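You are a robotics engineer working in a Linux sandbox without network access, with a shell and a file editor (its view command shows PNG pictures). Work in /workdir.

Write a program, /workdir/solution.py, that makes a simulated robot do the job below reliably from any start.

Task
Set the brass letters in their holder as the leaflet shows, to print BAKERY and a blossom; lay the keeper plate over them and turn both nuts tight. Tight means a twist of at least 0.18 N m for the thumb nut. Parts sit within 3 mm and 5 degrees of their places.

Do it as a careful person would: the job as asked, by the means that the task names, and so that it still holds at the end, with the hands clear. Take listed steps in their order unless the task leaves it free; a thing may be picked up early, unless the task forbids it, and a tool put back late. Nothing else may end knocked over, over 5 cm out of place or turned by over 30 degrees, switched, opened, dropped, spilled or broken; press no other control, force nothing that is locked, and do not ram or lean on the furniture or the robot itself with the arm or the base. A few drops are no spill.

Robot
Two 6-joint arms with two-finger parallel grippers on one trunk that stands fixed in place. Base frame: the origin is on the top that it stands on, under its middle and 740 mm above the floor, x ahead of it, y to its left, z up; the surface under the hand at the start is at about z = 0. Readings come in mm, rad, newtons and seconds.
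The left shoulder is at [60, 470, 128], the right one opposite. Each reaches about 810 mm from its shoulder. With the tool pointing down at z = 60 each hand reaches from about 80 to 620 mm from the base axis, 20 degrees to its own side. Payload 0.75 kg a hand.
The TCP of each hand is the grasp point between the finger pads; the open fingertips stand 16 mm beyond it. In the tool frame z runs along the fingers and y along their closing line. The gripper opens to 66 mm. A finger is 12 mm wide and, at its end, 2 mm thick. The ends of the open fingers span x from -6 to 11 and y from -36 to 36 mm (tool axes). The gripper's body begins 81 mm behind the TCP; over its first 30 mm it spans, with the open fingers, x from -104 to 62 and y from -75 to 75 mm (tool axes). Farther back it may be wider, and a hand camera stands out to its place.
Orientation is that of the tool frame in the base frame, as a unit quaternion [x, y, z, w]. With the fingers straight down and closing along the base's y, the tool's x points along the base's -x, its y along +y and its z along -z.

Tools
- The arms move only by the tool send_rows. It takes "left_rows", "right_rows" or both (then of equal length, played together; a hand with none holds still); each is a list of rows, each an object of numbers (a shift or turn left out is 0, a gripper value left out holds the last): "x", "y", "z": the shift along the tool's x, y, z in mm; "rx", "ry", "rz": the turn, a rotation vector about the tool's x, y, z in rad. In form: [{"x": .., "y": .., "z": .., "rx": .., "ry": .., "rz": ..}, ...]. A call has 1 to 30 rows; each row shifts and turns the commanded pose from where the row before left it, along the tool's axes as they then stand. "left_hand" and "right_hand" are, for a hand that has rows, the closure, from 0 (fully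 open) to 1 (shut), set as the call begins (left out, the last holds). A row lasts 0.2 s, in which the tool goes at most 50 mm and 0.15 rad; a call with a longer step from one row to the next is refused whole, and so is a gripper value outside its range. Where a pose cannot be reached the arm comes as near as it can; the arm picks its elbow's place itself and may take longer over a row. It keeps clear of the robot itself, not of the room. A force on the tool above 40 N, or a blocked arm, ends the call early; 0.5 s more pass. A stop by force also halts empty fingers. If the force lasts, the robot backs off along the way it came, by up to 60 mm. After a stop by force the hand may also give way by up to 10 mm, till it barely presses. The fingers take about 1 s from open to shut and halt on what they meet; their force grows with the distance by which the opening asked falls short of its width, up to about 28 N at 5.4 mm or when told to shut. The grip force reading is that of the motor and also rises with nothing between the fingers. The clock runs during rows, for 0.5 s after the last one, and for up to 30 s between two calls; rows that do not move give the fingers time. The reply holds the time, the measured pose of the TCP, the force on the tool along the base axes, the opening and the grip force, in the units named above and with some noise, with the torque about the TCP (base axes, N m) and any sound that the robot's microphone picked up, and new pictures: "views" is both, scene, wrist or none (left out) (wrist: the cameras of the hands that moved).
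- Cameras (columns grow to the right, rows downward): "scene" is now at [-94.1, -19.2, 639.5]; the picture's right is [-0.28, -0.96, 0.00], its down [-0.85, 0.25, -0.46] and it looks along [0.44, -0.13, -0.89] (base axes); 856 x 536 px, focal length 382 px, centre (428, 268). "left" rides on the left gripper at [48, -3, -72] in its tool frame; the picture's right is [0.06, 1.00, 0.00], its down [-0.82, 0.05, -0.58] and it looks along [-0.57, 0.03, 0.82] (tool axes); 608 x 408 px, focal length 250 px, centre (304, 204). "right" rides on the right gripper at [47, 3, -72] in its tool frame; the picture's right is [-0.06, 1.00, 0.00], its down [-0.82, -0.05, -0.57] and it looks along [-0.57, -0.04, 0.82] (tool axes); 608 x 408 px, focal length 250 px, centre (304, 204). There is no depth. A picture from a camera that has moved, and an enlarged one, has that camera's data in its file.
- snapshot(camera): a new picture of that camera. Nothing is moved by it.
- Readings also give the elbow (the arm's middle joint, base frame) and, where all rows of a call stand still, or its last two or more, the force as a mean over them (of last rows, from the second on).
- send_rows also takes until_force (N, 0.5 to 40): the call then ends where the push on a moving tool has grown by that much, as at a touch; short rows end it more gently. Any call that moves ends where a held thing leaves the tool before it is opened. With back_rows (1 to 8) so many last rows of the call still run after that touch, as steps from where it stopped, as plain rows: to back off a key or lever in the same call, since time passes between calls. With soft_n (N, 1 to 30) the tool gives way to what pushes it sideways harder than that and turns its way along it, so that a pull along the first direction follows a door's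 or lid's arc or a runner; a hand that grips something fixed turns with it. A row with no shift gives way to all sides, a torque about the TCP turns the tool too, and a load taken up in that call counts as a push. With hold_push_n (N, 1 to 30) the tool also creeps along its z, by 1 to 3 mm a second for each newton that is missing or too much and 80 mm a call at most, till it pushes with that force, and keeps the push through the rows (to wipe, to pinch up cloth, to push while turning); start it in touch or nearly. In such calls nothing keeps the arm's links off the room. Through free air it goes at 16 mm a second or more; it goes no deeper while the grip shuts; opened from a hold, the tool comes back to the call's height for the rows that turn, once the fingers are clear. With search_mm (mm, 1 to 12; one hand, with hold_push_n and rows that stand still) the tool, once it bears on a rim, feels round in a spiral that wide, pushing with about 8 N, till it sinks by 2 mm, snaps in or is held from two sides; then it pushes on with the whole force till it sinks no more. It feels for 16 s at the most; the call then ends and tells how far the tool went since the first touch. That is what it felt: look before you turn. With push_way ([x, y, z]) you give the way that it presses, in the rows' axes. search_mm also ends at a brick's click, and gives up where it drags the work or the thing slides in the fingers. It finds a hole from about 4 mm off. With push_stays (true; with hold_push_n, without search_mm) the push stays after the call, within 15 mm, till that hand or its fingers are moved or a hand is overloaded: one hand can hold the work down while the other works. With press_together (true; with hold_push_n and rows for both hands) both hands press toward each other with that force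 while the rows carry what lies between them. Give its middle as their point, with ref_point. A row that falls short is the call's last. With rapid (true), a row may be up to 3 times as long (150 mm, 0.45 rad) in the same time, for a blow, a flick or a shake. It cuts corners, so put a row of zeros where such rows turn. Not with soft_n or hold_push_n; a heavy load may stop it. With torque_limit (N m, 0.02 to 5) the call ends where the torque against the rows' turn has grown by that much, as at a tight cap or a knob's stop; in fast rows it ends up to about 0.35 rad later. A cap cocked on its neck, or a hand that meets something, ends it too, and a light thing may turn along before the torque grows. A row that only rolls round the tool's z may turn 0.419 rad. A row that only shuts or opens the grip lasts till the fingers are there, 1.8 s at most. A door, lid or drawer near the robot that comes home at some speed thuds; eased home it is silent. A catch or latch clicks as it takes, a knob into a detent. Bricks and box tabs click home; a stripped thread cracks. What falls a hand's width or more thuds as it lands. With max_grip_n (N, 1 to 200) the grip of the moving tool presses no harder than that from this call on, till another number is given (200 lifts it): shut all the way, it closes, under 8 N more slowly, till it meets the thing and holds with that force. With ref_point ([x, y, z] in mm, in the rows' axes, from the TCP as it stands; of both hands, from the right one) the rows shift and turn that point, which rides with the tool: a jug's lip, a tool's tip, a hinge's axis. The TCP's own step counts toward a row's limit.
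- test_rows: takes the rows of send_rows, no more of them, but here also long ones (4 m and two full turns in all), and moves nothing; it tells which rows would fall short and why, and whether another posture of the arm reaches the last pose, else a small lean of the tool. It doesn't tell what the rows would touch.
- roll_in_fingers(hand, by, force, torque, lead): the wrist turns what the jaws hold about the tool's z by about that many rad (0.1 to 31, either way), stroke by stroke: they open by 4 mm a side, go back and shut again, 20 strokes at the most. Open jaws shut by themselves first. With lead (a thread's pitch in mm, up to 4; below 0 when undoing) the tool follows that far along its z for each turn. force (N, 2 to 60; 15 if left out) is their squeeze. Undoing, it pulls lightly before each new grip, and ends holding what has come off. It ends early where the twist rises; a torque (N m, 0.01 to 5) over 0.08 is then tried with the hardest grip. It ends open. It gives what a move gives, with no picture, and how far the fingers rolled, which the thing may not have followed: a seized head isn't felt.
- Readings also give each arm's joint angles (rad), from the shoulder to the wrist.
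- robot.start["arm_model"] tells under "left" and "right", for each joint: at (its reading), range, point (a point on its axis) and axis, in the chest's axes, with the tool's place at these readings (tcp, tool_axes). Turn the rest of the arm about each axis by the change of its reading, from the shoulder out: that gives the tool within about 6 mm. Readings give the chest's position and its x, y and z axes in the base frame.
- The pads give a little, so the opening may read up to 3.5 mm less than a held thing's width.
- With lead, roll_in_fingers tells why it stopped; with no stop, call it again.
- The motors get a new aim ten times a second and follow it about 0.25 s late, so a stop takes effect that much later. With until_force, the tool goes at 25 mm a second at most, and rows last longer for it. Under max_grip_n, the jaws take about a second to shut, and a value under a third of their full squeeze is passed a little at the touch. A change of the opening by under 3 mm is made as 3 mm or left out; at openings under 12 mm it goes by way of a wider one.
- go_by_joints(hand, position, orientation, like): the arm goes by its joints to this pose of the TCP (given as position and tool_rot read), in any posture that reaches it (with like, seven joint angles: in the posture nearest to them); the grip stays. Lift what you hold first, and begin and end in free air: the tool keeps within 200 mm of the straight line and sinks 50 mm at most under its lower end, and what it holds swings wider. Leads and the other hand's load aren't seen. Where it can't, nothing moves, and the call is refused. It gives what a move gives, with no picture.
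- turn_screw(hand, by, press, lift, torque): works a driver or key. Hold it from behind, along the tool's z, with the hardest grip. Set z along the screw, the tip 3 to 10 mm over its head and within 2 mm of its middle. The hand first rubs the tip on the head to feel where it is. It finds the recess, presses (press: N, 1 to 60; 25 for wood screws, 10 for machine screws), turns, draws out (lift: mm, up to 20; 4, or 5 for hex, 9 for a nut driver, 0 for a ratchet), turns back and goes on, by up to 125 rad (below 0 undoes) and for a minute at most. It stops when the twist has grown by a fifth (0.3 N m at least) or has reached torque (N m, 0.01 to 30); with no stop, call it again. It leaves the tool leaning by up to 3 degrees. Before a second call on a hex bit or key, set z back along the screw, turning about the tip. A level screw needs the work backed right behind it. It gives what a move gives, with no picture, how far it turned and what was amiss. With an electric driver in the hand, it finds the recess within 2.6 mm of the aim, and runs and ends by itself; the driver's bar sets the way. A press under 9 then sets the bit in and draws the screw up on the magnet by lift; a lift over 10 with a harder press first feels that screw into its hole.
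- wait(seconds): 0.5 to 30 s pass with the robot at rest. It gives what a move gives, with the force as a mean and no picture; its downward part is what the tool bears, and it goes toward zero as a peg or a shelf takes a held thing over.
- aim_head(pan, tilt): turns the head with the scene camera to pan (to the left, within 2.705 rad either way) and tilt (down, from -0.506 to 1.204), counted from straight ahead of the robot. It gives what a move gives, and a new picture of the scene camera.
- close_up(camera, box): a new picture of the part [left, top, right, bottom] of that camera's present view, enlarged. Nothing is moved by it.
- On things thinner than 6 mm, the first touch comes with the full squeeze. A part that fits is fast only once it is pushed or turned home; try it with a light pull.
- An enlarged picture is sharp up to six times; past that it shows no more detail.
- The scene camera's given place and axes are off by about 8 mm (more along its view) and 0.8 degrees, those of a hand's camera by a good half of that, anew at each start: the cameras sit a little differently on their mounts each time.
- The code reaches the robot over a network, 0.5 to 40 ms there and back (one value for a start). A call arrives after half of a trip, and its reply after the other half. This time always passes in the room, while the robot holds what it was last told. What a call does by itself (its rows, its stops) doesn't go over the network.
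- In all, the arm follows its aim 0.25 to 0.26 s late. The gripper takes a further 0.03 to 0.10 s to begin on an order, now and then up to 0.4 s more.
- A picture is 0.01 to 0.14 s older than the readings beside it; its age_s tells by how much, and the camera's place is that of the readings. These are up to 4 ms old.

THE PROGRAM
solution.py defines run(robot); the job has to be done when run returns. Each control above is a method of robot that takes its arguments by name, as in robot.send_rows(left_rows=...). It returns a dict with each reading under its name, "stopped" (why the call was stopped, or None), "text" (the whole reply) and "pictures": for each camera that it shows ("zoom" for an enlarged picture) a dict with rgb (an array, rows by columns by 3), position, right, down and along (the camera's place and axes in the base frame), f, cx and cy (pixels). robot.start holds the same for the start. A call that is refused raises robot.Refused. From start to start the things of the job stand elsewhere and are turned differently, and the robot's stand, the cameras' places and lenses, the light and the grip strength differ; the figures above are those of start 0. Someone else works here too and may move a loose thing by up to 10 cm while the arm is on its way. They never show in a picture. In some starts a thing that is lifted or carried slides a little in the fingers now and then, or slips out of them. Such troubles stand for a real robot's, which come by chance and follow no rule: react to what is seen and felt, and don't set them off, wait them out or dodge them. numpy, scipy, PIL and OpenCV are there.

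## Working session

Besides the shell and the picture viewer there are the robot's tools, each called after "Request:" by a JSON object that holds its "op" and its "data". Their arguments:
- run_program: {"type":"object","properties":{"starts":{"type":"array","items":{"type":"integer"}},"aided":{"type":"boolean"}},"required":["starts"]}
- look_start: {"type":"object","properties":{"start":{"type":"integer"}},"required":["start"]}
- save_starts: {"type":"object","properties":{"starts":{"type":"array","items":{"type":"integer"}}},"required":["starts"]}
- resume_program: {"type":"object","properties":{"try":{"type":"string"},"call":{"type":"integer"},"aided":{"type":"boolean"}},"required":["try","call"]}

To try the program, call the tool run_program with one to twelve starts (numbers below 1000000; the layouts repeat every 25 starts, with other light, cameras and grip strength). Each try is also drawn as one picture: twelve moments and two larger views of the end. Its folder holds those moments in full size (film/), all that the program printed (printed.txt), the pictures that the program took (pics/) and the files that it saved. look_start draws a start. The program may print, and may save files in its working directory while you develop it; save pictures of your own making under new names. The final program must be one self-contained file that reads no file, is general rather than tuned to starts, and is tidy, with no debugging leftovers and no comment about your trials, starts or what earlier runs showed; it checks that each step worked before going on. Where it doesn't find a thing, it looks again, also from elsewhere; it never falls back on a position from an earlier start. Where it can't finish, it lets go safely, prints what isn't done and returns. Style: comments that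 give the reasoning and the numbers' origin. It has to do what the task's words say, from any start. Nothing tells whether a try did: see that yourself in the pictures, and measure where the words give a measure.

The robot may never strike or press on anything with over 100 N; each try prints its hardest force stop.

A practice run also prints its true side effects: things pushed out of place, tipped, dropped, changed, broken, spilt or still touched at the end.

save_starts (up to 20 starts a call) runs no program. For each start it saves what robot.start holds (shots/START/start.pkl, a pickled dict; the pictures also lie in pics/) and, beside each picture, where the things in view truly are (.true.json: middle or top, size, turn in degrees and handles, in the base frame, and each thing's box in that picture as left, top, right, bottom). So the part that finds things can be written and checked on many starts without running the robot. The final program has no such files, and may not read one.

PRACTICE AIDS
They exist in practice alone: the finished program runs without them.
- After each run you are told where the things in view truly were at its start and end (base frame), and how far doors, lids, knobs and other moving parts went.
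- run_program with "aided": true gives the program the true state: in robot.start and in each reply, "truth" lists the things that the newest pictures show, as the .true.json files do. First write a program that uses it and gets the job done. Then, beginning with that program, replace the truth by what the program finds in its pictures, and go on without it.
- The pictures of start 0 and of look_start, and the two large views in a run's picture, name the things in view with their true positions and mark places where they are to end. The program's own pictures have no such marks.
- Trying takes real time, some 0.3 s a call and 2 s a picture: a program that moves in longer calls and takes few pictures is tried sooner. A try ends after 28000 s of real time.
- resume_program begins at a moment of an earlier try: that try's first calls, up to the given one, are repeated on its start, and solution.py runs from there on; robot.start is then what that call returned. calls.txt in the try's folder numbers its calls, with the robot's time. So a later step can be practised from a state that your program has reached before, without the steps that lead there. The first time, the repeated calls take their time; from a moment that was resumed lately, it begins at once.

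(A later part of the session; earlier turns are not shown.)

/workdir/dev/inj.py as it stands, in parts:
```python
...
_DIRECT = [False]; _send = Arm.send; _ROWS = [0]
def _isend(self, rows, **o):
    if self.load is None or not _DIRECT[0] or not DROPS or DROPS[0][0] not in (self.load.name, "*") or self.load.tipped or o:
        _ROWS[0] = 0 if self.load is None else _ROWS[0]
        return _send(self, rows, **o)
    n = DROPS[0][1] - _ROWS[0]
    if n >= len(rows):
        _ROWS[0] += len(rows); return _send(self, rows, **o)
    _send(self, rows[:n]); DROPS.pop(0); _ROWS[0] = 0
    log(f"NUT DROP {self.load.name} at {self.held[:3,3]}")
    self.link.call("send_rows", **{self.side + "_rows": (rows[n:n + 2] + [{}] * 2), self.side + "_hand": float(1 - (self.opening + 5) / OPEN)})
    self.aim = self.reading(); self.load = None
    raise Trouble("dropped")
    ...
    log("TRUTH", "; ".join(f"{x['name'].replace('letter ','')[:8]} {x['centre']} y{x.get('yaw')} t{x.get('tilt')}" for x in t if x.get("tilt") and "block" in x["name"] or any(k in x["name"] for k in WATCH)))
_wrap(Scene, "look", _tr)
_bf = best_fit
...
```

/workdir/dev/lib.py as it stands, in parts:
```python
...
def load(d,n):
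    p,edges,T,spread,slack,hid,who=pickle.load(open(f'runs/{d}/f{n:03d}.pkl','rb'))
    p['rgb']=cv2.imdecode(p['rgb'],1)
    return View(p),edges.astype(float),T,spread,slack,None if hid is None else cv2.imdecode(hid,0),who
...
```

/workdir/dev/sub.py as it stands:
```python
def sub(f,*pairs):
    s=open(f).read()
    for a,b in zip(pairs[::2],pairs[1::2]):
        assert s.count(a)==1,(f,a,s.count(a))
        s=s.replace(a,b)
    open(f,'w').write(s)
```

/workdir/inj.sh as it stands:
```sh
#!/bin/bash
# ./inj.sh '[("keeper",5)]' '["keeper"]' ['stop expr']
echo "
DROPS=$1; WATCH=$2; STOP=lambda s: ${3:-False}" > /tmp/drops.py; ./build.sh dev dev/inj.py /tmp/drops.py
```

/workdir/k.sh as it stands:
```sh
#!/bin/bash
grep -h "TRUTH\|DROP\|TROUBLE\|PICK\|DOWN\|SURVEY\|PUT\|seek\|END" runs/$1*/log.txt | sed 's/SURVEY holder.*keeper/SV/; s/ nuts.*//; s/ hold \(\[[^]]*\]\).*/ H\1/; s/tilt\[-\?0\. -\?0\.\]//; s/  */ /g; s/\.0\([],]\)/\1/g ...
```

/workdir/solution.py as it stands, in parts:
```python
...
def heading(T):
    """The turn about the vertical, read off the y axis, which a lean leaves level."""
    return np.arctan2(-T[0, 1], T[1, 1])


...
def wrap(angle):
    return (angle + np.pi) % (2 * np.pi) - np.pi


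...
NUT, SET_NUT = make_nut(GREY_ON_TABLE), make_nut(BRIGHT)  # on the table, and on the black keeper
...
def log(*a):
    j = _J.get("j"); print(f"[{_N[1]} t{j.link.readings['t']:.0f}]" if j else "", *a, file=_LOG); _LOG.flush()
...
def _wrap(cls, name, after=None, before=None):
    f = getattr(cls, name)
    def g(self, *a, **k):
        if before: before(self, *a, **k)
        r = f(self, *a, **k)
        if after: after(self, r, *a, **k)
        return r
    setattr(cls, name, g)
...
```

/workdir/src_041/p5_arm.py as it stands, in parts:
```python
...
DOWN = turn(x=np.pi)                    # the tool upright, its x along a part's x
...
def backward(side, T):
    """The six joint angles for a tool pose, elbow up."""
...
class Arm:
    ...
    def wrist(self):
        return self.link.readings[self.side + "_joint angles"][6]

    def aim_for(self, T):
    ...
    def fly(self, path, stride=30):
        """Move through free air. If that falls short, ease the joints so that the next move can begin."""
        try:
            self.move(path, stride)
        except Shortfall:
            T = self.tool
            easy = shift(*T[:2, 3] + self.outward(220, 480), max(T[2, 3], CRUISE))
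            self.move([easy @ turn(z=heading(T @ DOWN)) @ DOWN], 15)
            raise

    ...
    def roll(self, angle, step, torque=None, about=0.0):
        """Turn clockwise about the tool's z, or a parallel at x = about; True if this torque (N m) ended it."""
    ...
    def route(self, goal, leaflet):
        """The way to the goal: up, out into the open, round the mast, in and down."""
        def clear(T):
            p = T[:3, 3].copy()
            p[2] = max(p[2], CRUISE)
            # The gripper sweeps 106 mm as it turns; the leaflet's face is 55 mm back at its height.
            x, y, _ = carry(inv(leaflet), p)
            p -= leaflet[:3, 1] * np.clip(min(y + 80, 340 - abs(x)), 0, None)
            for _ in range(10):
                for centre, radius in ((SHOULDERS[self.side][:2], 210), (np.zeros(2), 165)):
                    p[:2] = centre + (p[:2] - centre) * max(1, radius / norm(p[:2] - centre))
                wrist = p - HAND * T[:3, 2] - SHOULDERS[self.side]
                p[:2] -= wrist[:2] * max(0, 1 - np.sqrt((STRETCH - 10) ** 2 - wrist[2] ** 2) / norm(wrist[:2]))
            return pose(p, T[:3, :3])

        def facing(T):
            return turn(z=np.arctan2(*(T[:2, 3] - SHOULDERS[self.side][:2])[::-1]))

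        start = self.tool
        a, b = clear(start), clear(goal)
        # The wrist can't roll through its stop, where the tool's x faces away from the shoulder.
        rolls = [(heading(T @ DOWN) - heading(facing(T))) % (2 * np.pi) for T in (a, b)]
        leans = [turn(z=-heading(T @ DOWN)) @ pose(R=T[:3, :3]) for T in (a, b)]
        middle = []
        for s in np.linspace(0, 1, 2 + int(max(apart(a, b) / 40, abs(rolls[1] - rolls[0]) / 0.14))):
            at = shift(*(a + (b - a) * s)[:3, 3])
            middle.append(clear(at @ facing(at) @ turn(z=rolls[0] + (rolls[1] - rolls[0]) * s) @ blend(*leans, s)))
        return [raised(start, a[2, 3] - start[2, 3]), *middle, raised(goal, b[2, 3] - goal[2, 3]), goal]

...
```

```bash
cd /workdir && ./k.sh 048 90 120 | grep -v " SV \|TRUTH ks" | head -36
```

```text
[7 t650] TRUTH keeper p [224, 32, 17] y-101.0 t0
[18 t650] PICK right keeper [224.7 31.7 14. ] h-101.3 H[-4.3 0. 14. ]
[29 t682] NUT DROP keeper at [144.9 -79.2 69.8]
[34 t694] TRUTH keeper p [164, -71, 11] y-90.0 t21
[41 t704] TRUTH examine fit4 q0.88 [170.9 -79.5 10. ] h-89.7 tilt[-0. 20.]
[45 t713] PICK right keeper [163.4 -71.2 8.4] h-90.1 tilt[-0. 20.] H[-4.3 15.1 16.7]
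[57 t732] TROUBLE the fingers didn't get down beside the keeper
[59 t740] TRUTH keeper p [164, -71, 11] y-90.0 t21
[68 t752] TRUTH examine fit10 q0.86 [171.5 -79. 8.4] h-89.8 tilt[ 0.4 20.1]
[72 t761] PICK right keeper [163.3 -71.3 8.8] h-89.7 tilt[ 0.4 20.1] H[20.7 15.1 16.7]
[84 t780] PUT right [224.7 31.7 14. ] h-101.3 
[92 t798] TRUTH keeper p [222, 33, 17] y-100.0 t0
[98 t809] TRUTH examine fit16 q0.98 [229.2 25. 15.3] h-99.9 tilt[ 0. -1.1]
[101 t818] PICK right keeper [222.1 32.5 13.9] h-100.0 tilt[ 0. -1.1] H[-4.3 0. 14. ]
[114 t842] NUT DROP keeper at [108.7 -60.6 59.4]
[119 t854] TRUTH keeper p [59, -53, 12] y-90.0 t23
[127 t866] TRUTH examine fit22 q0.80 [ 71.8 -61.1 11.4] h-89.9 tilt[ 0.5 -23.3]
[135 t875] PICK right keeper [ 59.5 -53.1 10.9] h89.9 tilt[ 0.5 -23.3] H[-58.1 15.2 16.2]
[146 t899] TROUBLE the fingers missed the keeper
[149 t904] TROUBLE the right arm can't reach there
[167 t922] END cpu 61.572762042
```

```bash
cd /workdir && awk -F'[][ ]' '($2>=46 && $2<=57) || ($2>=136 && $2<=153)' runs/048*/log.txt | grep -v "seated\|loose\|level\|search" | cut -c1-330 | sed 's/  */ /g' | head -40
```

```text
[46 t720] move right [197.1 -66.9 60.3] err [-12.1 8.3 1.2] r[1.1 0.9 0.3] F[-0.2 0.1 2.6]
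[47 t722] opening 26.2 -> 26.0 f0.0
[48 t724] settle right [197.1 -66.9 55.3] err [-11.8 8.2 0.6] r[1.3 1.3 0.3] lead [ 0.2 -5.3 -2.5] F[1.5 2. 2.3]
[49 t724] fit6 sight q0.77 d [ 0.6 -0.5 -2.3] r[-0. 1.6 -0.2]
[50 t726] settle right [192.2 -71.9 22.7] err [0.3 0.2 0.2] r[-0.1 0. 0.2] lead [-0.2 -5.6 -2.7] F[2. 1. 1.9]
[51 t726] fit7 sight q0.72 d [-1.4 -1.8 -0.2] r[-0. 0. -0.4]
[52 t728] settle right [190.4 -70.7 23.1] err [-0.4 1.1 0.8] r[-0.1 -0.1 -0.2] lead [ 0.4 -6.5 -3.3] F[-0.3 0.5 2.4]
[53 t728] fit8 sight q0.79 d [1.5 0.2 1.3] r[ 0. -0.2 -0. ]
[54 t730] settle right [191.1 -72.1 24.3] err [ 0.5 1. -0.3] r[-0.1 0. 0.1] lead [-0.3 -6.8 -2.6] F[1.1 1.3 1.7]
[55 t730] fit9 sight q0.74 d [-0.6 -0.1 -0.5] r[-0. 0.2 -0.2]
[56 t732] move right [187.8 -71.4 15.4] err [ 3. -0.1 4.5] r[-0. -0.2 0.4] F[ 2.6 -0.2 12.2]
[57 t732] TROUBLE the fingers didn't get down beside the keeper
[137 t887] move right [ 23.3 -111.6 59.6] err [-0.7 -0.5 7.8] r[ 1.2 -0.4 0.7] F[-0.5 0.3 1.6]
[138 t889] opening 26.2 -> 26.0 f0.1
[139 t891] settle right [ 23.3 -111.6 54.6] err [3.4 0.2 7.3] r[ 1.4 -0.5 -0.4] lead [-4.9 -5.3 -9.9] F[0.8 0.3 3.2]
[140 t891] fit24 sight q0.75 d [0.8 0.2 3.2] r[ 0. -1.1 -0.1]
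[141 t893] settle right [ 48.4 -114.4 35.2] err [-1.2 2.2 0.3] r[-0.3 0.2 0.1] lead [ -3.8 -7.5 -10.3] F[-0.3 2.2 1.8]
[142 t893] fit25 sight q0.77 d [-1.7 1.3 -1.5] r[-0. -0.7 0. ]
[143 t895] settle right [ 48.1 -116.4 32.6] err [0.5 0.7 0.6] r[-0.1 0.3 -0.4] lead [ -4.8 -7. -10.7] F[-0.3 0.4 2.1]
[144 t895] fit26 sight q0.79 d [ 0.2 -0.1 -0.2] r[ 0. 0.2 -0.1]
[145 t896] move right [ 51.8 -115.8 24.4] err [-2.4 0.4 0.6] r[ 0.1 -0.3 1. ] F[-0.3 0.4 1.9]
[146 t899] opening 0.0 -> 0.0 f22.0
[146 t899] TROUBLE the fingers missed the keeper
[147 t901] opening 14.0 -> 14.0 f0.2
[148 t902] move right [ 50.2 -114.6 70.8] err [ 1. -8.4 -11.7] r[-1.6 -0.3 0.3] F[-0.1 -0.2 -3.2]
[149 t904] reply send_rows {} | right hand out of reach, approached as far as the arm can: row 5 (row 5: joint 6 at its end (1 is at the shoulder); short by 17.0 mm and 0.105 rad) right joints allow a turn about the tool's z of: [6.109, 0.0]
[149 t904] TROUBLE the right arm can't reach there
[150 t905] reply send_rows {} | right hand out of reach, approached as far as the arm can: row 1 (row 1: joint 6 at its end (1 is at the shoulder); short by 3.0 mm and 0.105 rad) right joints allow a turn about the tool's z of: [6.109, 0.0]
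[150 t905] TROUBLE the right arm can't reach there
[151 t906] reply send_rows {} | right hand out of reach, approached as far as the arm can: row 3 (row 3: joint 6 at its end (1 is at the shoulder); short by 17.0 mm and 0.105 rad) right joints allow a turn about the tool's z of: [6.109, 0.0]
[151 t906] TROUBLE the right arm can't reach there
[152 t906] reply send_rows {} | right hand out of reach, approached as far as the arm can: row 1 (row 1: joint 6 at its end (1 is at the shoulder); short by 2.0 mm and 0.105 rad) right joints allow a turn about the tool's z of: [6.109, 0.0]
[152 t906] TROUBLE the right arm can't reach there
[153 t908] reply send_rows {} | right hand out of reach, approached as far as the arm can: row 3 (row 3: joint 6 at its end (1 is at the shoulder); short by 18.0 mm and 0.105 rad) right joints allow a turn about the tool's z of: [6.109, 0.0]
[153 t908] TROUBLE the right arm can't reach there
```

```bash
cd /workdir && python3 - <<'E'
exec(open('dev/sub.py').read())
sub('src/p5_arm.py',
'''        except Shortfall:
            T = self.tool
''','''        except Shortfall:
            self.roll(np.clip(self.wrist, -2.3, 2.3) - self.wrist, 0.3)
            T = self.tool
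''',
'''        # The wrist can't roll through its stop, where the tool's x faces away from the shoulder.
        rolls = [(heading(T @ DOWN) - heading(facing(T))) % (2 * np.pi) for T in (a, b)]
''','''        # The wrist can't roll through its stop, where the tool's x faces away from the shoulder.
        rolls = [np.pi - wrist + wrap(heading(T @ DOWN) - heading(facing(T)) + wrist - np.pi)
                 for T, wrist in ((a, self.wrist), (b, backward(self.side, goal)[5]))]
''')
E
cat > k.sh <<'E'
#!/bin/bash
for d in runs/$1*; do echo "== $d"
grep -h "TRUTH\|DROP\|TROUBLE\|seek\|PUT\|END" $d/log.txt | sed 's/ hold .*//; s/tilt\[-\?0\. -\?0\.\]//; s/  */ /g; s/\.0\([], ]\)/\1/g; s/NUT //; s/(the readings.*//; s/ block//g; s/ t[0-9]*\]/]/' | grep -v "TROUBLE dropped\|TRUTH *$" | awk '{k=$0; sub(/^\[[^]]*\] /,"",k); if(k!=p[$2]) print; p[$2]=k}' | cut -c1-${3:-120} | head -${2:-50}; done
E
cat >> dev/inj.py <<'E'
_LAST = {}
def _tr(s, r, *a):
    t = s.link.readings.get("truth") or []
    out = []
    for x in t:
        if _LAST.get("name") and _LAST["name"] in x["name"].replace("letter ", "@").replace("blossom", "@blossom").replace("thumb ", "@").replace("keeper p", "@keeper p") + " ": out.append(f"{x['centre']} y{x.get('yaw')} t{x.get('tilt')}")
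    if out: log("TRUTH", "; ".join(out)); _LAST.clear()
_wrap(Scene, "look", _tr)
E
python3 - <<'E'
s=open('/workdir/dev/inj.py').read()
a=s.index('def _tr'); b=s.index('_wrap(Scene, "look", _tr)')+len('_wrap(Scene, "look", _tr)')
s=s[:a]+s[b:]
s=s.replace('''    log(f"NUT DROP''','''    _LAST["name"] = "@" + self.load.name.lower() + " "
    log(f"NUT DROP''')
s=s.replace('''DROPS[0][0] not in (self.load.name, "*")''','''DROPS[0][0] not in (self.load.name, "*")''')
s=s.replace(" or not _DIRECT[0]","")
s+='''
_run = run
def run(robot):
    global DROPS
    if DROPS == "random":
        import random
        rng = random.Random(int(abs(robot.start["right_position"][0]) * 10 + abs(robot.start["left_position"][1]) * 1000) + SEED)
        DROPS = [(n, rng.choice(ROWS)) for n in NAMES]
        log("TRUTH plan", DROPS)
    _run(robot)
'''
open('/workdir/dev/inj.py','w').write(s)
E
./inj.sh '"random"; SEED=1; NAMES=["B","A","K","E","R","Y","blossom","nut","nut"]; ROWS=list(range(3,26))+list(range(26,60,3))' '[]'; grep -n "^def _isend" -A14 solution.py | head -20
```

```text
1604 lines
1557:def _isend(self, rows, **o):
1558-    if self.load is None or not DROPS or DROPS[0][0] not in (self.load.name, "*") or self.load.tipped or o:
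1559-        _ROWS[0] = 0 if self.load is None else _ROWS[0]
1560-        return _send(self, rows, **o)
1561-    n = DROPS[0][1] - _ROWS[0]
1562-    if n >= len(rows):
1563-        _ROWS[0] += len(rows); return _send(self, rows, **o)
1564-    _send(self, rows[:n]); DROPS.pop(0); _ROWS[0] = 0
1565-    _LAST["name"] = "@" + self.load.name.lower() + " "
1566-    log(f"NUT DROP {self.load.name} at {self.held[:3,3]}")
1567-    self.link.call("send_rows", **{self.side + "_rows": (rows[n:n + 2] + [{}] * 2), self.side + "_hand": float(1 - (self.opening + 5) / OPEN)})
1568-    self.aim = self.reading(); self.load = None
1569-    raise Trouble("dropped")
1570-Arm.send = _isend
1571-
```

Request:
{"op": "run_program", "data": {"starts": [0,1,3,4], "aided": true}}

```text
start 0: the program ran to its end; ended at 100 s after 104 calls; force stops 0; side effects: none; picture: runs/049_start0/film.png
truly, at the start (base frame, mm): letter b block middle [324.0, 171.0, 12.0], turned 20.0 degrees; letter a block middle [-9.0, -131.0, 12.0], turned 118.0 degrees; letter k block middle [179.0, 214.0, 12.0], turned -90.0 degrees; letter e block middle [277.0, 20.0, 12.0], turned -103.0 degrees; letter r block middle [223.0, -477.0, 12.0], turned 126.0 degrees; letter y block middle [154.0, 119.0, 12.0], turned -99.0 degrees; blossom block middle [201.0, -341.0, 12.0], turned -2.0 degrees; keeper plate middle [255.0, -193.0, 17.0], turned -91.0 degrees; thumb nut middle [101.0, 333.0, 5.0], turned 2.0 degrees; thumb nut middle [288.0, -357.0, 5.0], turned 45.0 degrees; leaflet middle [478.0, -164.0, 133.0], turned -102.0 degrees; keeper rest middle [255.0, -193.0, 7.0], turned -91.0 degrees; type holder middle [160.0, -110.0, 20.0], turned -90.0 degrees; letter p block middle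 [70.0, 80.0, 12.0], turned -86.0 degrees; letter f block middle [80.0, -380.0, 12.0], turned -85.0 degrees; gold foil reel middle [560.0, -440.0, 50.0], turned 90.0 degrees
truly, at the end (base frame, mm): letter b block middle [291.0, 190.0, 9.0], turned -54.0 degrees; letter a block middle [-9.0, -131.0, 12.0], turned 118.0 degrees; letter k block middle [179.0, 214.0, 12.0], turned -90.0 degrees; letter e block middle [277.0, 20.0, 12.0], turned -103.0 degrees; letter r block middle [223.0, -477.0, 12.0], turned 126.0 degrees; letter y block middle [154.0, 119.0, 12.0], turned -99.0 degrees; blossom block middle [201.0, -341.0, 12.0], turned -2.0 degrees; keeper plate middle [255.0, -193.0, 17.0], turned -91.0 degrees; thumb nut middle [101.0, 333.0, 5.0], turned 2.0 degrees; thumb nut middle [288.0, -357.0, 5.0], turned 45.0 degrees; letter p block middle [70.0, 80.0, 12.0], turned -86.0 degrees; letter f block middle [80.0, -380.0, 12.0], turned -85.0 degrees; silver foil reel middle [540.0, -520.0, 30.0], turned 90.0 degrees; gold foil reel middle [560.0, -440.0, 50.0], turned 90.0 degrees; type holder middle [160.0, -110.0, 20.0], turned -90.0 degrees; keeper rest middle [255.0, -193.0, 7.0], turned -91.0 degrees
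truly, parts that move: cake slice blank right side turns from 90 (shut) to 0 (open) degrees: -0 at the start, -0 to -0 on the way, -0 at the end; cake slice blank right ear turns from 107 (shut) to 0 (open) degrees: -0 at the start, -0 to -0 on the way, -0 at the end
Trying again: the left arm can't reach there.
Trying again: the left arm can't reach there.
Trying again: the left arm can't reach there.
Trying again: dropped.
Trying again: the left arm can't reach there.
Trying again: the left arm can't reach there.
Trying again: the left arm can't reach there.
Trying again: the left arm can't reach there.
Trying again: the left arm can't reach there.
Trying again: the left arm can't reach there.
Trying again: the left arm can't reach there.
Trying again: the left arm can't reach there.
Not done: set the B, set the A, set the K, set the E, set the R, set the Y, set the blossom, lay the keeper on, tighten the right nut, tighten the left nut

start 1: the program ran to its end; ended at 100 s after 69 calls; force stops 0; side effects: none; picture: runs/049_start1/film.png
truly, at the start (base frame, mm): letter b block middle [1.0, 225.0, 12.0], turned 58.0 degrees; letter a block middle [2.0, -267.0, 12.0], turned -73.0 degrees; letter k block middle [346.0, -64.0, 12.0], turned 157.0 degrees; letter e block middle [350.0, 97.0, 12.0], turned 94.0 degrees; letter r block middle [164.0, -327.0, 12.0], turned -45.0 degrees; letter y block middle [123.0, 190.0, 12.0], turned 86.0 degrees; blossom block middle [275.0, -308.0, 12.0], turned 35.0 degrees; keeper plate middle [274.0, -88.0, 17.0], turned -81.0 degrees; thumb nut middle [151.0, 353.0, 5.0], turned -163.0 degrees; thumb nut middle [71.0, -137.0, 5.0], turned -128.0 degrees; leaflet middle [508.0, -93.0,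 133.0], turned -93.0 degrees; keeper rest middle [274.0, -88.0, 7.0], turned -81.0 degrees; type holder middle [160.0, -110.0, 20.0], turned -90.0 degrees; letter p block middle [70.0, 80.0, 12.0], turned -86.0 degrees; gold foil reel middle [560.0, -440.0, 50.0], turned 90.0 degrees; letter f block middle [80.0, -380.0, 12.0], turned -85.0 degrees
truly, at the end (base frame, mm): letter b block middle [217.0, 84.0, 12.0], turned 28.0 degrees; letter a block middle [2.0, -267.0, 12.0], turned -73.0 degrees; letter k block middle [346.0, -64.0, 12.0], turned 157.0 degrees; letter e block middle [350.0, 97.0, 12.0], turned 94.0 degrees; letter r block middle [164.0, -327.0, 12.0], turned -45.0 degrees; letter y block middle [123.0, 190.0, 12.0], turned 86.0 degrees; blossom block middle [275.0, -308.0, 12.0], turned 35.0 degrees; keeper plate middle [274.0, -88.0, 17.0], turned -81.0 degrees; thumb nut middle [151.0, 353.0, 5.0], turned -163.0 degrees; thumb nut middle [71.0, -137.0, 5.0], turned -128.0 degrees; letter p block middle [70.0, 80.0, 12.0], turned -86.0 degrees; keeper rest middle [274.0, -88.0, 7.0], turned -81.0 degrees; type holder middle [160.0, -110.0, 20.0], turned -90.0 degrees; letter f block middle [80.0, -380.0, 12.0], turned -85.0 degrees; silver foil reel middle [540.0, -520.0, 30.0], turned 90.0 degrees; gold foil reel middle [560.0, -440.0, 50.0], turned 90.0 degrees
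truly, parts that move: cake slice blank right side turns from 90 (shut) to 0 (open) degrees: -0 at the start, -0 to -0 on the way, -0 at the end; cake slice blank right ear turns from 107 (shut) to 0 (open) degrees: -0 at the start, -0 to -0 on the way, -0 at the end
Trying again: dropped.
Trying again: the left arm can't reach there.
Trying again: the left arm can't reach there.
Trying again: the left arm can't reach there.
Trying again: the left arm can't reach there.
Trying again: the left arm can't reach there.
Trying again: the left arm can't reach there.
Trying again: the left arm can't reach there.
Trying again: the left arm can't reach there.
Trying again: the left arm can't reach there.
Trying again: the left arm can't reach there.
Trying again: the left arm can't reach there.
Not done: set the B, set the A, set the K, set the E, set the R, set the Y, set the blossom, lay the keeper on, tighten the right nut, tighten the left nut

start 3: the program ran to its end; ended at 100 s after 72 calls; force stops 0; side effects: none; picture: runs/049_start3/film.png
truly, at the start (base frame, mm): letter b block middle [119.0, 116.0, 12.0], turned 108.0 degrees; letter a block middle [3.0, -226.0, 12.0], turned 71.0 degrees; letter k block middle [22.0, 157.0, 12.0], turned 43.0 degrees; letter e block middle [-11.0, 82.0, 12.0], turned -155.0 degrees; letter r block middle [327.0, -312.0, 12.0], turned -68.0 degrees; letter y block middle [172.0, 279.0, 12.0], turned -60.0 degrees; blossom block middle [29.0, -117.0, 12.0], turned -109.0 degrees; keeper plate middle [278.0, -21.0, 17.0], turned -74.0 degrees; thumb nut middle [241.0, 178.0, 5.0], turned -80.0 degrees; thumb nut middle [245.0, -207.0, 5.0], turned -68.0 degrees; leaflet middle [490.0, -179.0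, 133.0], turned -84.0 degrees; keeper rest middle [278.0, -21.0, 7.0], turned -74.0 degrees; type holder middle [160.0, -110.0, 20.0], turned -90.0 degrees; letter p block middle [70.0, 80.0, 12.0], turned -86.0 degrees; letter f block middle [80.0, -380.0, 12.0], turned -85.0 degrees; gold foil reel middle [560.0, -440.0, 50.0], turned 90.0 degrees
truly, at the end (base frame, mm): letter b block middle [118.0, 113.0, 12.0], turned 153.0 degrees; letter a block middle [3.0, -226.0, 12.0], turned 71.0 degrees; letter k block middle [22.0, 157.0, 12.0], turned 43.0 degrees; letter e block middle [-11.0, 82.0, 12.0], turned -155.0 degrees; letter r block middle [327.0, -312.0, 12.0], turned -68.0 degrees; letter y block middle [172.0, 279.0, 12.0], turned -60.0 degrees; blossom block middle [29.0, -117.0, 12.0], turned -109.0 degrees; keeper plate middle [278.0, -21.0, 17.0], turned -74.0 degrees; thumb nut middle [241.0, 178.0, 5.0], turned -80.0 degrees; thumb nut middle [245.0, -207.0, 5.0], turned -68.0 degrees; letter p block middle [70.0, 80.0, 12.0], turned -86.0 degrees; keeper rest middle [278.0, -21.0, 7.0], turned -74.0 degrees; letter f block middle [80.0, -380.0, 12.0], turned -85.0 degrees; type holder middle [160.0, -110.0, 20.0], turned -90.0 degrees; silver foil reel middle [540.0, -520.0, 30.0], turned 90.0 degrees; gold foil reel middle [560.0, -440.0, 50.0], turned 90.0 degrees
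truly, parts that move: cake slice blank right side turns from 90 (shut) to 0 (open) degrees: -0 at the start, -0 to -0 on the way, -0 at the end; cake slice blank right ear turns from 107 (shut) to 0 (open) degrees: -0 at the start, -0 to -0 on the way, -0 at the end
Trying again: dropped.
Trying again: the left arm can't reach there.
Trying again: the left arm can't reach there.
Trying again: the left arm can't reach there.
Trying again: the left arm can't reach there.
Trying again: the left arm can't reach there.
Trying again: the left arm can't reach there.
Trying again: the left arm can't reach there.
Trying again: the left arm can't reach there.
Trying again: the left arm can't reach there.
Trying again: the left arm can't reach there.
Trying again: the left arm can't reach there.
Not done: set the B, set the A, set the K, set the E, set the R, set the Y, set the blossom, lay the keeper on, tighten the right nut, tighten the left nut

start 4: the program ran to its end; ended at 103 s after 98 calls; force stops 0; side effects: none; picture: runs/049_start4/film.png
truly, at the start (base frame, mm): letter b block middle [64.0, 183.0, 12.0], turned 141.0 degrees; letter a block middle [285.0, -376.0, 12.0], turned -165.0 degrees; letter k block middle [6.0, 84.0, 12.0], turned 52.0 degrees; letter e block middle [-66.0, 266.0, 12.0], turned 14.0 degrees; letter r block middle [208.0, -307.0, 12.0], turned 176.0 degrees; letter y block middle [232.0, 182.0, 12.0], turned 156.0 degrees; blossom block middle [46.0, -255.0, 12.0], turned -167.0 degrees; keeper plate middle [225.0, -60.0, 17.0], turned -90.0 degrees; thumb nut middle [187.0, 93.0, 5.0], turned -57.0 degrees; thumb nut middle [285.0, -46.0, 5.0], turned -77.0 degrees; leaflet middle [440.0, -61.0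, 133.0], turned -96.0 degrees; keeper rest middle [225.0, -60.0, 7.0], turned -90.0 degrees; gold foil reel middle [510.0, -390.0, 50.0], turned 90.0 degrees; silver foil reel middle [490.0, -470.0, 30.0], turned 90.0 degrees; type holder middle [110.0, -60.0, 20.0], turned -90.0 degrees; letter p block middle [20.0, 130.0, 12.0], turned -86.0 degrees
truly, at the end (base frame, mm): letter b block middle [67.0, 193.0, 13.0], turned -159.0 degrees; letter a block middle [285.0, -376.0, 12.0], turned -165.0 degrees; letter k block middle [6.0, 84.0, 12.0], turned 52.0 degrees; letter e block middle [-66.0, 266.0, 12.0], turned 14.0 degrees; letter r block middle [208.0, -307.0, 12.0], turned 176.0 degrees; letter y block middle [232.0, 182.0, 12.0], turned 156.0 degrees; blossom block middle [46.0, -255.0, 12.0], turned -167.0 degrees; keeper plate middle [225.0, -60.0, 17.0], turned -90.0 degrees; thumb nut middle [187.0, 93.0, 5.0], turned -57.0 degrees; thumb nut middle [285.0, -46.0, 5.0], turned -77.0 degrees; letter p block middle [20.0, 130.0, 12.0], turned -86.0 degrees; silver foil reel middle [490.0, -470.0, 30.0], turned 90.0 degrees; gold foil reel middle [510.0, -390.0, 50.0], turned 90.0 degrees; type holder middle [110.0, -60.0, 20.0], turned -90.0 degrees; letter f block middle [30.0, -330.0, 12.0], turned -85.0 degrees; keeper rest middle [225.0, -60.0, 7.0], turned -90.0 degrees
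truly, parts that move: cake slice blank right side turns from 90 (shut) to 0 (open) degrees: -0 at the start, -0 to -0 on the way, -0 at the end; cake slice blank right ear turns from 107 (shut) to 0 (open) degrees: -0 at the start, -0 to -0 on the way, -0 at the end
Trying again: the left arm can't reach there.
Trying again: the left arm can't reach there.
Trying again: the left arm can't reach there.
Trying again: the left arm can't reach there.
Trying again: dropped.
Trying again: the left arm can't reach there.
Trying again: the left arm can't reach there.
Trying again: the left arm can't reach there.
Trying again: the left arm can't reach there.
Trying again: the left arm can't reach there.
Trying again: the left arm can't reach there.
Trying again: the left arm can't reach there.
Not done: set the B, set the A, set the K, set the E, set the R, set the Y, set the blossom, lay the keeper on, tighten the right nut, tighten the left nut
```

```bash
cd /workdir && python3 - <<'E'
exec(open('dev/sub.py').read())
sub('src/p5_arm.py',
'''        return self.link.readings[self.side + "_joint angles"][6]
''','''        """The last joint's roll, clockwise. The left arm's readings are mirrored."""
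        return self.link.readings[self.side + "_joint angles"][6] * (1 if self.side == "right" else -1)
''')
E
./inj.sh '"random"; SEED=1; NAMES=["B","A","K","E","R","Y","blossom","nut","nut"]; ROWS=list(range(3,26))+list(range(26,60,3))' '[]'; rm -rf runs/049*/pics runs/049*/*.pkl; df -h /workdir | tail -1
```

```text
1605 lines
/dev/vda        252G   11G   71G  14% /
```

Request:
{"op": "run_program", "data": {"starts": [0,1,3,4], "aided": true}}

```text
start 0: the program ran to its end; ended at 1288 s after 770 calls; force stops 0; side effects: none; picture: runs/050_start0/film.png
truly, at the start (base frame, mm): letter b block middle [324.0, 171.0, 12.0], turned 20.0 degrees; letter a block middle [-9.0, -131.0, 12.0], turned 118.0 degrees; letter k block middle [179.0, 214.0, 12.0], turned -90.0 degrees; letter e block middle [277.0, 20.0, 12.0], turned -103.0 degrees; letter r block middle [223.0, -477.0, 12.0], turned 126.0 degrees; letter y block middle [154.0, 119.0, 12.0], turned -99.0 degrees; blossom block middle [201.0, -341.0, 12.0], turned -2.0 degrees; keeper plate middle [255.0, -193.0, 17.0], turned -91.0 degrees; thumb nut middle [101.0, 333.0, 5.0], turned 2.0 degrees; thumb nut middle [288.0, -357.0, 5.0], turned 45.0 degrees; leaflet middle [478.0, -164.0, 133.0], turned -102.0 degrees; keeper rest middle [255.0, -193.0, 7.0], turned -91.0 degrees; type holder middle [160.0, -110.0, 20.0], turned -90.0 degrees; letter p block middle [70.0, 80.0, 12.0], turned -86.0 degrees; letter f block middle [80.0, -380.0, 12.0], turned -85.0 degrees; gold foil reel middle [560.0, -440.0, 50.0], turned 90.0 degrees
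truly, at the end (base frame, mm): letter b block middle [159.0, -171.0, 26.0], turned -90.0 degrees; letter a block middle [159.0, -152.0, 26.0], turned -90.0 degrees; letter k block middle [159.0, -131.0, 26.0], turned -90.0 degrees; letter e block middle [160.0, -107.0, 26.0], turned -90.0 degrees; letter r block middle [218.0, -232.0, 15.0], turned 34.0 degrees; letter y block middle [154.0, 119.0, 12.0], turned -99.0 degrees; blossom block middle [201.0, -341.0, 12.0], turned -2.0 degrees; keeper plate middle [259.0, -192.0, 17.0], turned -89.0 degrees; thumb nut middle [101.0, 333.0, 5.0], turned 2.0 degrees; thumb nut middle [288.0, -357.0, 5.0], turned 45.0 degrees; cake slice blank right side middle [218.0, 642.0, 1.0], turned to -0.0 degrees (shut 90.0, open 0.0); letter f block middle [80.0, -380.0, 12.0], turned -85.0 degrees; cake slice blank right ear middle [109.0, 610.0, 1.0], turned to -0.0 degrees (shut 107.0, open 0.0); cake slice blank middle [208.0, 700.0, 1.0], turned -90.0 degrees; silver foil reel middle [540.0, -520.0, 30.0], turned 90.0 degrees; gold foil reel middle [560.0, -440.0, 50.0], turned 90.0 degrees
truly, parts that move: cake slice blank right side turns from 90 (shut) to 0 (open) degrees: -0 at the start, -0 to -0 on the way, -0 at the end; cake slice blank right ear turns from 107 (shut) to 0 (open) degrees: -0 at the start, -0 to -0 on the way, -0 at the end
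Trying again: dropped.
Trying again: dropped.
Trying again: dropped.
Trying again: dropped.
Trying again: dropped.
Trying again: the R is not where it was.
Trying again: the R is not where it was.
Trying again: the R is not where it was.
Trying again: the R is not where it was.
Trying again: the R is not where it was.
Trying again: the R is not where it was.
Trying again: the R is not where it was.
Trying again: the R is not where it was.
Trying again: the R is not where it was.
Trying again: the R is not where it was.
Trying again: the R is not where it was.
Not done: set the R, set the Y, set the blossom, lay the keeper on, tighten the right nut, tighten the left nut

start 1: the program ran to its end; ended at 704 s after 468 calls; force stops 0; side effects: none; picture: runs/050_start1/film.png
truly, at the start (base frame, mm): letter b block middle [1.0, 225.0, 12.0], turned 58.0 degrees; letter a block middle [2.0, -267.0, 12.0], turned -73.0 degrees; letter k block middle [346.0, -64.0, 12.0], turned 157.0 degrees; letter e block middle [350.0, 97.0, 12.0], turned 94.0 degrees; letter r block middle [164.0, -327.0, 12.0], turned -45.0 degrees; letter y block middle [123.0, 190.0, 12.0], turned 86.0 degrees; blossom block middle [275.0, -308.0, 12.0], turned 35.0 degrees; keeper plate middle [274.0, -88.0, 17.0], turned -81.0 degrees; thumb nut middle [151.0, 353.0, 5.0], turned -163.0 degrees; thumb nut middle [71.0, -137.0, 5.0], turned -128.0 degrees; leaflet middle [508.0, -93.0, 133.0], turned -93.0 degrees; keeper rest middle [274.0, -88.0, 7.0], turned -81.0 degrees; type holder middle [160.0, -110.0, 20.0], turned -90.0 degrees; letter p block middle [70.0, 80.0, 12.0], turned -86.0 degrees; gold foil reel middle [560.0, -440.0, 50.0], turned 90.0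 degrees; letter f block middle [80.0, -380.0, 12.0], turned -85.0 degrees
truly, at the end (base frame, mm): letter b block middle [159.0, -170.0, 26.0], turned -90.0 degrees; letter a block middle [160.0, -100.0, 28.0], turned -35.0 degrees; letter k block middle [346.0, -64.0, 12.0], turned 157.0 degrees; letter e block middle [350.0, 97.0, 12.0], turned 94.0 degrees; letter r block middle [164.0, -327.0, 12.0], turned -45.0 degrees; letter y block middle [123.0, 190.0, 12.0], turned 86.0 degrees; blossom block middle [275.0, -308.0, 12.0], turned 35.0 degrees; keeper plate middle [274.0, -88.0, 17.0], turned -81.0 degrees; thumb nut middle [151.0, 353.0, 5.0], turned -163.0 degrees; thumb nut middle [71.0, -137.0, 5.0], turned -128.0 degrees; cake slice blank right side middle [217.0, 643.0, 1.0], turned to -0.0 degrees (shut 90.0, open 0.0); letter f block middle [80.0, -380.0, 12.0], turned -85.0 degrees; cake slice blank right ear middle [109.0, 610.0, 1.0], turned to -0.0 degrees (shut 107.0, open 0.0); cake slice blank middle [207.0, 700.0, 1.0], turned -90.0 degrees; silver foil reel middle [540.0, -520.0, 30.0], turned 90.0 degrees; gold foil reel middle [560.0, -440.0, 50.0], turned 90.0 degrees
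truly, parts that move: cake slice blank right side turns from 90 (shut) to 0 (open) degrees: -0 at the start, -0 to -0 on the way, -0 at the end; cake slice blank right ear turns from 107 (shut) to 0 (open) degrees: -0 at the start, -0 to -0 on the way, -0 at the end
Trying again: dropped.
Trying again: dropped.
Trying again: the A is not where it was.
Trying again: the A is not where it was.
Trying again: the A is not where it was.
Trying again: the A is not where it was.
Trying again: the A is not where it was.
Trying again: the A is not where it was.
Trying again: the A is not where it was.
Trying again: the A is not where it was.
Trying again: the A is not where it was.
Trying again: the A is not where it was.
Trying again: the A is not where it was.
Not done: set the A, set the K, set the E, set the R, set the Y, set the blossom, lay the keeper on, tighten the right nut, tighten the left nut

start 3: the program ran to its end; ended at 973 s after 572 calls; force stops 0; side effects: none; picture: runs/050_start3/film.png
truly, at the start (base frame, mm): letter b block middle [119.0, 116.0, 12.0], turned 108.0 degrees; letter a block middle [3.0, -226.0, 12.0], turned 71.0 degrees; letter k block middle [22.0, 157.0, 12.0], turned 43.0 degrees; letter e block middle [-11.0, 82.0, 12.0], turned -155.0 degrees; letter r block middle [327.0, -312.0, 12.0], turned -68.0 degrees; letter y block middle [172.0, 279.0, 12.0], turned -60.0 degrees; blossom block middle [29.0, -117.0, 12.0], turned -109.0 degrees; keeper plate middle [278.0, -21.0, 17.0], turned -74.0 degrees; thumb nut middle [241.0, 178.0, 5.0], turned -80.0 degrees; thumb nut middle [245.0, -207.0, 5.0], turned -68.0 degrees; leaflet middle [490.0, -179.0, 133.0], turned -84.0 degrees; keeper rest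 middle [278.0, -21.0, 7.0], turned -74.0 degrees; type holder middle [160.0, -110.0, 20.0], turned -90.0 degrees; letter p block middle [70.0, 80.0, 12.0], turned -86.0 degrees; letter f block middle [80.0, -380.0, 12.0], turned -85.0 degrees; gold foil reel middle [560.0, -440.0, 50.0], turned 90.0 degrees
truly, at the end (base frame, mm): letter b block middle [159.0, -171.0, 26.0], turned -90.0 degrees; letter a block middle [110.0, -155.0, 16.0], turned -26.0 degrees; letter k block middle [22.0, 157.0, 12.0], turned 43.0 degrees; letter e block middle [-11.0, 82.0, 12.0], turned -155.0 degrees; letter r block middle [327.0, -312.0, 12.0], turned -68.0 degrees; letter y block middle [172.0, 279.0, 12.0], turned -60.0 degrees; blossom block middle [29.0, -117.0, 12.0], turned -109.0 degrees; keeper plate middle [278.0, -21.0, 17.0], turned -74.0 degrees; thumb nut middle [241.0, 178.0, 5.0], turned -80.0 degrees; thumb nut middle [245.0, -207.0, 5.0], turned -68.0 degrees; cake slice blank right side middle [217.0, 643.0, 1.0], turned to -0.0 degrees (shut 90.0, open 0.0); letter f block middle [80.0, -380.0, 12.0], turned -85.0 degrees; cake slice blank right ear middle [109.0, 610.0, 1.0], turned to -0.0 degrees (shut 107.0, open 0.0); cake slice blank middle [207.0, 700.0, 1.0], turned -90.0 degrees; silver foil reel middle [540.0, -520.0, 30.0], turned 90.0 degrees; gold foil reel middle [560.0, -440.0, 50.0], turned 90.0 degrees
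truly, parts that move: cake slice blank right side turns from 90 (shut) to 0 (open) degrees: -0 at the start, -0 to -0 on the way, -0 at the end; cake slice blank right ear turns from 107 (shut) to 0 (open) degrees: -0 at the start, -0 to -0 on the way, -0 at the end
Trying again: dropped.
Trying again: dropped.
Trying again: the A is not where it was.
Trying again: the A is not where it was.
Trying again: the A is not where it was.
Trying again: the A is not where it was.
Trying again: the A is not where it was.
Trying again: the A is not where it was.
Trying again: the A is not where it was.
Trying again: the A is not where it was.
Trying again: the A is not where it was.
Trying again: the A is not where it was.
Trying again: the A is not where it was.
Not done: set the A, set the K, set the E, set the R, set the Y, set the blossom, lay the keeper on, tighten the right nut, tighten the left nut

start 4: the program ran to its end; ended at 1589 s after 1030 calls; force stops 0; side effects: none; picture: runs/050_start4/film.png
truly, at the start (base frame, mm): letter b block middle [64.0, 183.0, 12.0], turned 141.0 degrees; letter a block middle [285.0, -376.0, 12.0], turned -165.0 degrees; letter k block middle [6.0, 84.0, 12.0], turned 52.0 degrees; letter e block middle [-66.0, 266.0, 12.0], turned 14.0 degrees; letter r block middle [208.0, -307.0, 12.0], turned 176.0 degrees; letter y block middle [232.0, 182.0, 12.0], turned 156.0 degrees; blossom block middle [46.0, -255.0, 12.0], turned -167.0 degrees; keeper plate middle [225.0, -60.0, 17.0], turned -90.0 degrees; thumb nut middle [187.0, 93.0, 5.0], turned -57.0 degrees; thumb nut middle [285.0, -46.0, 5.0], turned -77.0 degrees; leaflet middle [440.0, -61.0, 133.0], turned -96.0 degrees; keeper rest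 middle [225.0, -60.0, 7.0], turned -90.0 degrees; gold foil reel middle [510.0, -390.0, 50.0], turned 90.0 degrees; silver foil reel middle [490.0, -470.0, 30.0], turned 90.0 degrees; type holder middle [110.0, -60.0, 20.0], turned -90.0 degrees; letter p block middle [20.0, 130.0, 12.0], turned -86.0 degrees
truly, at the end (base frame, mm): letter b block middle [111.0, -117.0, 26.0], turned -90.0 degrees; letter a block middle [111.0, -99.0, 26.0], turned -90.0 degrees; letter k block middle [110.0, -78.0, 26.0], turned -90.0 degrees; letter e block middle [110.0, -59.0, 26.0], turned -90.0 degrees; letter r block middle [110.0, -40.0, 26.0], turned -90.0 degrees; letter y block middle [110.0, -20.0, 26.0], turned -90.0 degrees; blossom block middle [110.0, 0.0, 26.0], turned 90.0 degrees; keeper plate middle [110.0, -60.0, 24.0], turned -91.0 degrees; thumb nut middle [255.0, -38.0, 5.0], turned 71.0 degrees; thumb nut middle [185.0, -112.0, 5.0], turned -129.0 degrees; keeper rest middle [224.0, -61.0, 7.0], turned -90.0 degrees; type holder middle [110.0, -59.0, 20.0], turned -90.0 degrees; leaflet middle [440.0, -61.0, 133.0], turned -96.0 degrees; letter p block middle [20.0, 130.0, 12.0], turned -86.0 degrees; cake slice blank right side middle [167.0, 693.0, 1.0], turned to -0.0 degrees (shut 90.0, open 0.0); cake slice blank right ear middle [59.0, 660.0, 1.0], turned to -0.0 degrees (shut 107.0, open 0.0)
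truly, parts that move: cake slice blank right side turns from 90 (shut) to 0 (open) degrees: -0 at the start, -0 to -0 on the way, -0 at the end; cake slice blank right ear turns from 107 (shut) to 0 (open) degrees: -0 at the start, -0 to -0 on the way, -0 at the end
Trying again: dropped.
Trying again: dropped.
Trying again: dropped.
Trying again: dropped.
Trying again: dropped.
Trying again: dropped.
Trying again: dropped.
Trying again: dropped.
Trying again: dropped.
Trying again: the nut has tilted in the fingers.
Trying again: the nut has tilted in the fingers.
Trying again: the right arm can't reach there.
Trying again: the right arm can't reach there.
Trying again: the right arm can't reach there.
Trying again: the right arm can't reach there.
Trying again: the right arm can't reach there.
Trying again: the right arm can't reach there.
Trying again: the right arm can't reach there.
Not done: tighten the right nut, tighten the left nut
```

```bash
cd /workdir && ./k.sh 050 36 110
```

```text
== runs/050_start0
 TRUTH plan [('B', 16), ('A', 26), ('K', 12), ('E', 25), ('R', 22), ('Y', 10), ('blossom', 29), ('nut', 29), (
[39] PUT left [240. -30. 0.] h180 
[40] DROP B at [291.8 129.3 60.7]
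[45] TRUTH [372, 153, 13] y171 t103
[61] seek B tipped 1.81 [372.2 152. -0. ] h-98.5 
[78] PUT right [212.9 -30. 16. ] h180 tilt[ 0. 57.2]
[132] DROP A at [ 133.5 -159.8 61.4]
[137] TRUTH [78, -133, 12] y-112 t180
[146] seek A tipped 1.33 [ 77.6 -132.9 -0. ] h157.8 tilt[ 0. -0.]
[163] PUT right [ 83.2 -150. 7.8] h-0 tilt[ 0. -48.2]
[184] seek A tipped 1.81 [ 72. -148.7 -0. ] h1.2 tilt[-0. 0.]
[198] PUT right [212.9 -30. 16. ] h180 tilt[ 0. 57.2]
[255] PUT left [330. 0. 0.] h-0 
[256] DROP K at [185.9 181.7 60.2]
[261] TRUTH [188, 253, 12] y167 t180
[276] seek K tipped 1.33 [188.5 253.7 -0. ] h-103.5 
[289] PUT left [248.2 -30. 7.8] h-0 tilt[ 0. -48.2]
[312] seek K tipped 1.81 [240.5 -35.7 -0. ] h-3.4 
[326] PUT right [212.9 -30. 16. ] h180 tilt[ 0. 57.2]
[388] DROP E at [ 159.5 -110.8 52.9]
[393] TRUTH [160, -107, 26] y-90 t0
[413] PUT right [255. -15. 0.] h-90 
[414] DROP R at [ 260.8 -238.6 65. ]
[419] TRUTH [218, -232, 15] y34 t97
[433] seek R tipped 1.57 [ -77.3 -341.4 -0. ] h-90.4 tilt[-0. 0.]
[440] TROUBLE the R is not where it was
[457] seek R tipped 1.57 [ -77.2 -341.4 -0. ] h-90.4 tilt[-0. 0.]
[486] seek R tipped 1.57 [ -77.2 -341.4 -0. ] h-90.3 tilt[-0. 0.]
[510] seek R tipped 1.57 [ -77.3 -341.4 -0. ] h-90.4 tilt[-0. 0.]
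[540] seek R tipped 1.57 [ -77.3 -341.4 -0. ] h-90.5 tilt[-0. 0.]
[569] seek R tipped 1.57 [ -77.2 -341.4 -0. ] h-90.3 
[604] seek R tipped 1.57 [ -77.3 -341.4 -0. ] h-90.5 tilt[-0. 0.]
[636] seek R tipped 1.57 [ -77.2 -341.4 -0. ] h-90.4 
[668] seek R tipped 1.57 [ -76.4 -341.4 -0. ] h-90.2 
[710] seek R tipped 1.57 [ -77.2 -341.4 -0. ] h-90.4 tilt[-0. 0.]
[747] seek R tipped 1.57 [ -77.3 -341.4 -0. ] h-90.5 
== runs/050_start1
 TRUTH plan [('B', 23), ('A', 26), ('K', 26), ('E', 15), ('R', 3), ('Y', 21), ('blossom', 53), ('nut', 24), ('
[39] PUT left [330. 0. 0.] h-0 
[40] DROP B at [ 92.1 181.6 62.4]
[45] TRUTH [86, 181, 12] y145 t0
[127] DROP A at [ 156.2 -144.9 56.7]
[132] TRUTH [160, -100, 28] y-35 t94
[145] seek A tipped 1.57 [ -75.4 -343.2 -0. ] h-90.6 
[156] TROUBLE the A is not where it was
[175] seek A tipped 1.57 [ -75.3 -343.2 -0. ] h-90.6 
[224] seek A tipped 1.57 [ -75.3 -343.1 -0. ] h-90.4 
[258] seek A tipped 1.57 [ -75.3 -343.2 -0. ] h-90.4 tilt[-0. 0.]
[284] seek A tipped 1.57 [ -75.3 -343.2 -0. ] h-90.3 
[321] seek A tipped 1.57 [ -75.4 -343.2 -0. ] h-90.8 
[347] seek A tipped 1.57 [ -75.3 -343.1 -0. ] h-90.5 
[379] seek A tipped 1.57 [ -75.3 -343.2 -0. ] h-90.6 
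[412] seek A tipped 1.57 [ -75.3 -343.2 -0. ] h-90.5 
[444] seek A tipped 1.57 [ -75.4 -343.2 -0. ] h-90.7 
[468] END cpu 310.417800259
== runs/050_start3
 TRUTH plan [('B', 12), ('A', 29), ('K', 32), ('E', 32), ('R', 24), ('Y', 19), ('blossom', 5), ('nut', 5), ('n
[38] PUT left [135. 75. 0.] h-0 
[39] DROP B at [123.1 117.4 60.4]
[44] TRUTH [110, 91, 9] y-117 t90
[55] seek B tipped 1.57 [109.4 89.4 0. ] h-117.2 tilt[ 0. -0.]
[72] PUT left [180. 90. 0.] h180 
[94] seek B tipped 1.57 [180.2 91. -0. ] h179 
[110] PUT left [248.5 -90. 12.6] h-0 tilt[ 0. -54.4]
[166] DROP A at [ 112. -188.6 60.6]
[171] TRUTH [110, -155, 16] y-26 t102
[190] seek A tipped 1.57 [ -73.7 -339.7 0. ] h-89.9 tilt[ 0. -0.]
[197] TROUBLE the A is not where it was
[218] seek A tipped 1.57 [ -74.6 -339.7 -0. ] h-90.7 
[251] seek A tipped 1.57 [ -73.7 -339.7 0. ] h-90 tilt[ 0. -0.]
[281] seek A tipped 1.57 [ -74.6 -339.7 -0. ] h-90.6 
[317] seek A tipped 1.57 [ -75.6 -339.7 0. ] h-90.6 tilt[ 0. -0.]
[424] seek A tipped 1.57 [ -73.7 -339.7 0. ] h-89.9 tilt[ 0. -0.]
[461] seek A tipped 1.57 [ -75.6 -339.7 0. ] h-90.6 tilt[ 0. -0.]
[506] seek A tipped 1.57 [ -75.6 -339.7 0. ] h-90.7 tilt[ 0. -0.]
[550] seek A tipped 1.57 [ -75.6 -339.7 0. ] h-90.6 tilt[ 0. -0.]
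[572] END cpu 538.267676152
== runs/050_start4
 TRUTH plan [('B', 19), ('A', 35), ('K', 59), ('E', 15), ('R', 18), ('Y', 41), ('blossom', 4), ('nut', 11), ('
[39] PUT left [285. 30. 0.] h-0 
[40] DROP B at [179.1 105.7 61.1]
[45] TRUTH [209, 128, 9] y-83 t90
[57] seek B tipped 1.57 [210.1 129.8 0. ] h56.7 tilt[ 0. -0.]
[70] PUT left [308.5 15. 12.6] h-0 tilt[ 0. -54.4]
[128] DROP A at [112.3 -99.1 50.6]
[133] TRUTH [110, -101, 26] y-92 t0
[150] PUT left [285. 30. 0.] h90 
[182] DROP K at [108.2 -81.8 56.8]
[187] TRUTH [111, -42, 26] y83 t180
[194] seek K tipped 1.33 [108.6 -41.3 21. ] h173.1 tilt[-0. 0.]
[207] PUT right [ 120. -270. 0.] h180 
[227] seek K tipped 1.33 [ 123.3 -270.3 0. ] h179 tilt[ 0. -0.]
[242] PUT right [ 128.2 -270. 7.8] h-0 tilt[ 0. -48.2]
[266] seek K tipped 1.81 [ 120.6 -272.5 -0. ] h-0.2 tilt[-0. 0.]
[280] PUT right [ 192.1 -195. 16. ] h-0 tilt[ 0. -57.2]
[339] PUT left [285. 30. 0.] h-0 
[340] DROP E at [-15.3 250.9 63.5]
[346] TRUTH [119, 273, 12] y-13 t0
[420] DROP R at [ 166.7 -131.3 61.8]
[425] TRUTH [185, -167, 13] y119 t103
[432] seek R tipped 1.81 [ 184. -168. 0.] h-151.2 
[448] PUT right [ 120. -255. 0.] h180 
[469] seek R tipped 1.81 [ 117.8 -254.4 -0. ] h-179.7 tilt[-0. 0.]
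[484] PUT right [ 192.1 -165. 16. ] h-0 tilt[ 0. -57.2]
[513] PUT right [ 195. -240. 0.] h-90 
[569] PUT left [285. 30. 0.] h-0 
[603] DROP Y at [112. -21.2 24.9]
[608] TRUTH [110, -21, 26] y-90 t0
[625] DROP blossom at [ 50.3 -263.3 48.9]
[630] TRUTH [22, -262, 10] y20 t90
[641] seek blossom tipped 1.57 [ 20.2 -262.4 0. ] h-161.7 
[654] PUT right [ 189.6 -165. 12.6] h-0 tilt[ 0. -54.4]
[766] DROP nut at [188.1 -93. 61.1]
[771] TRUTH [187, 93, 5] y-57 t0; [181, -93, 5] y-59 t0
```

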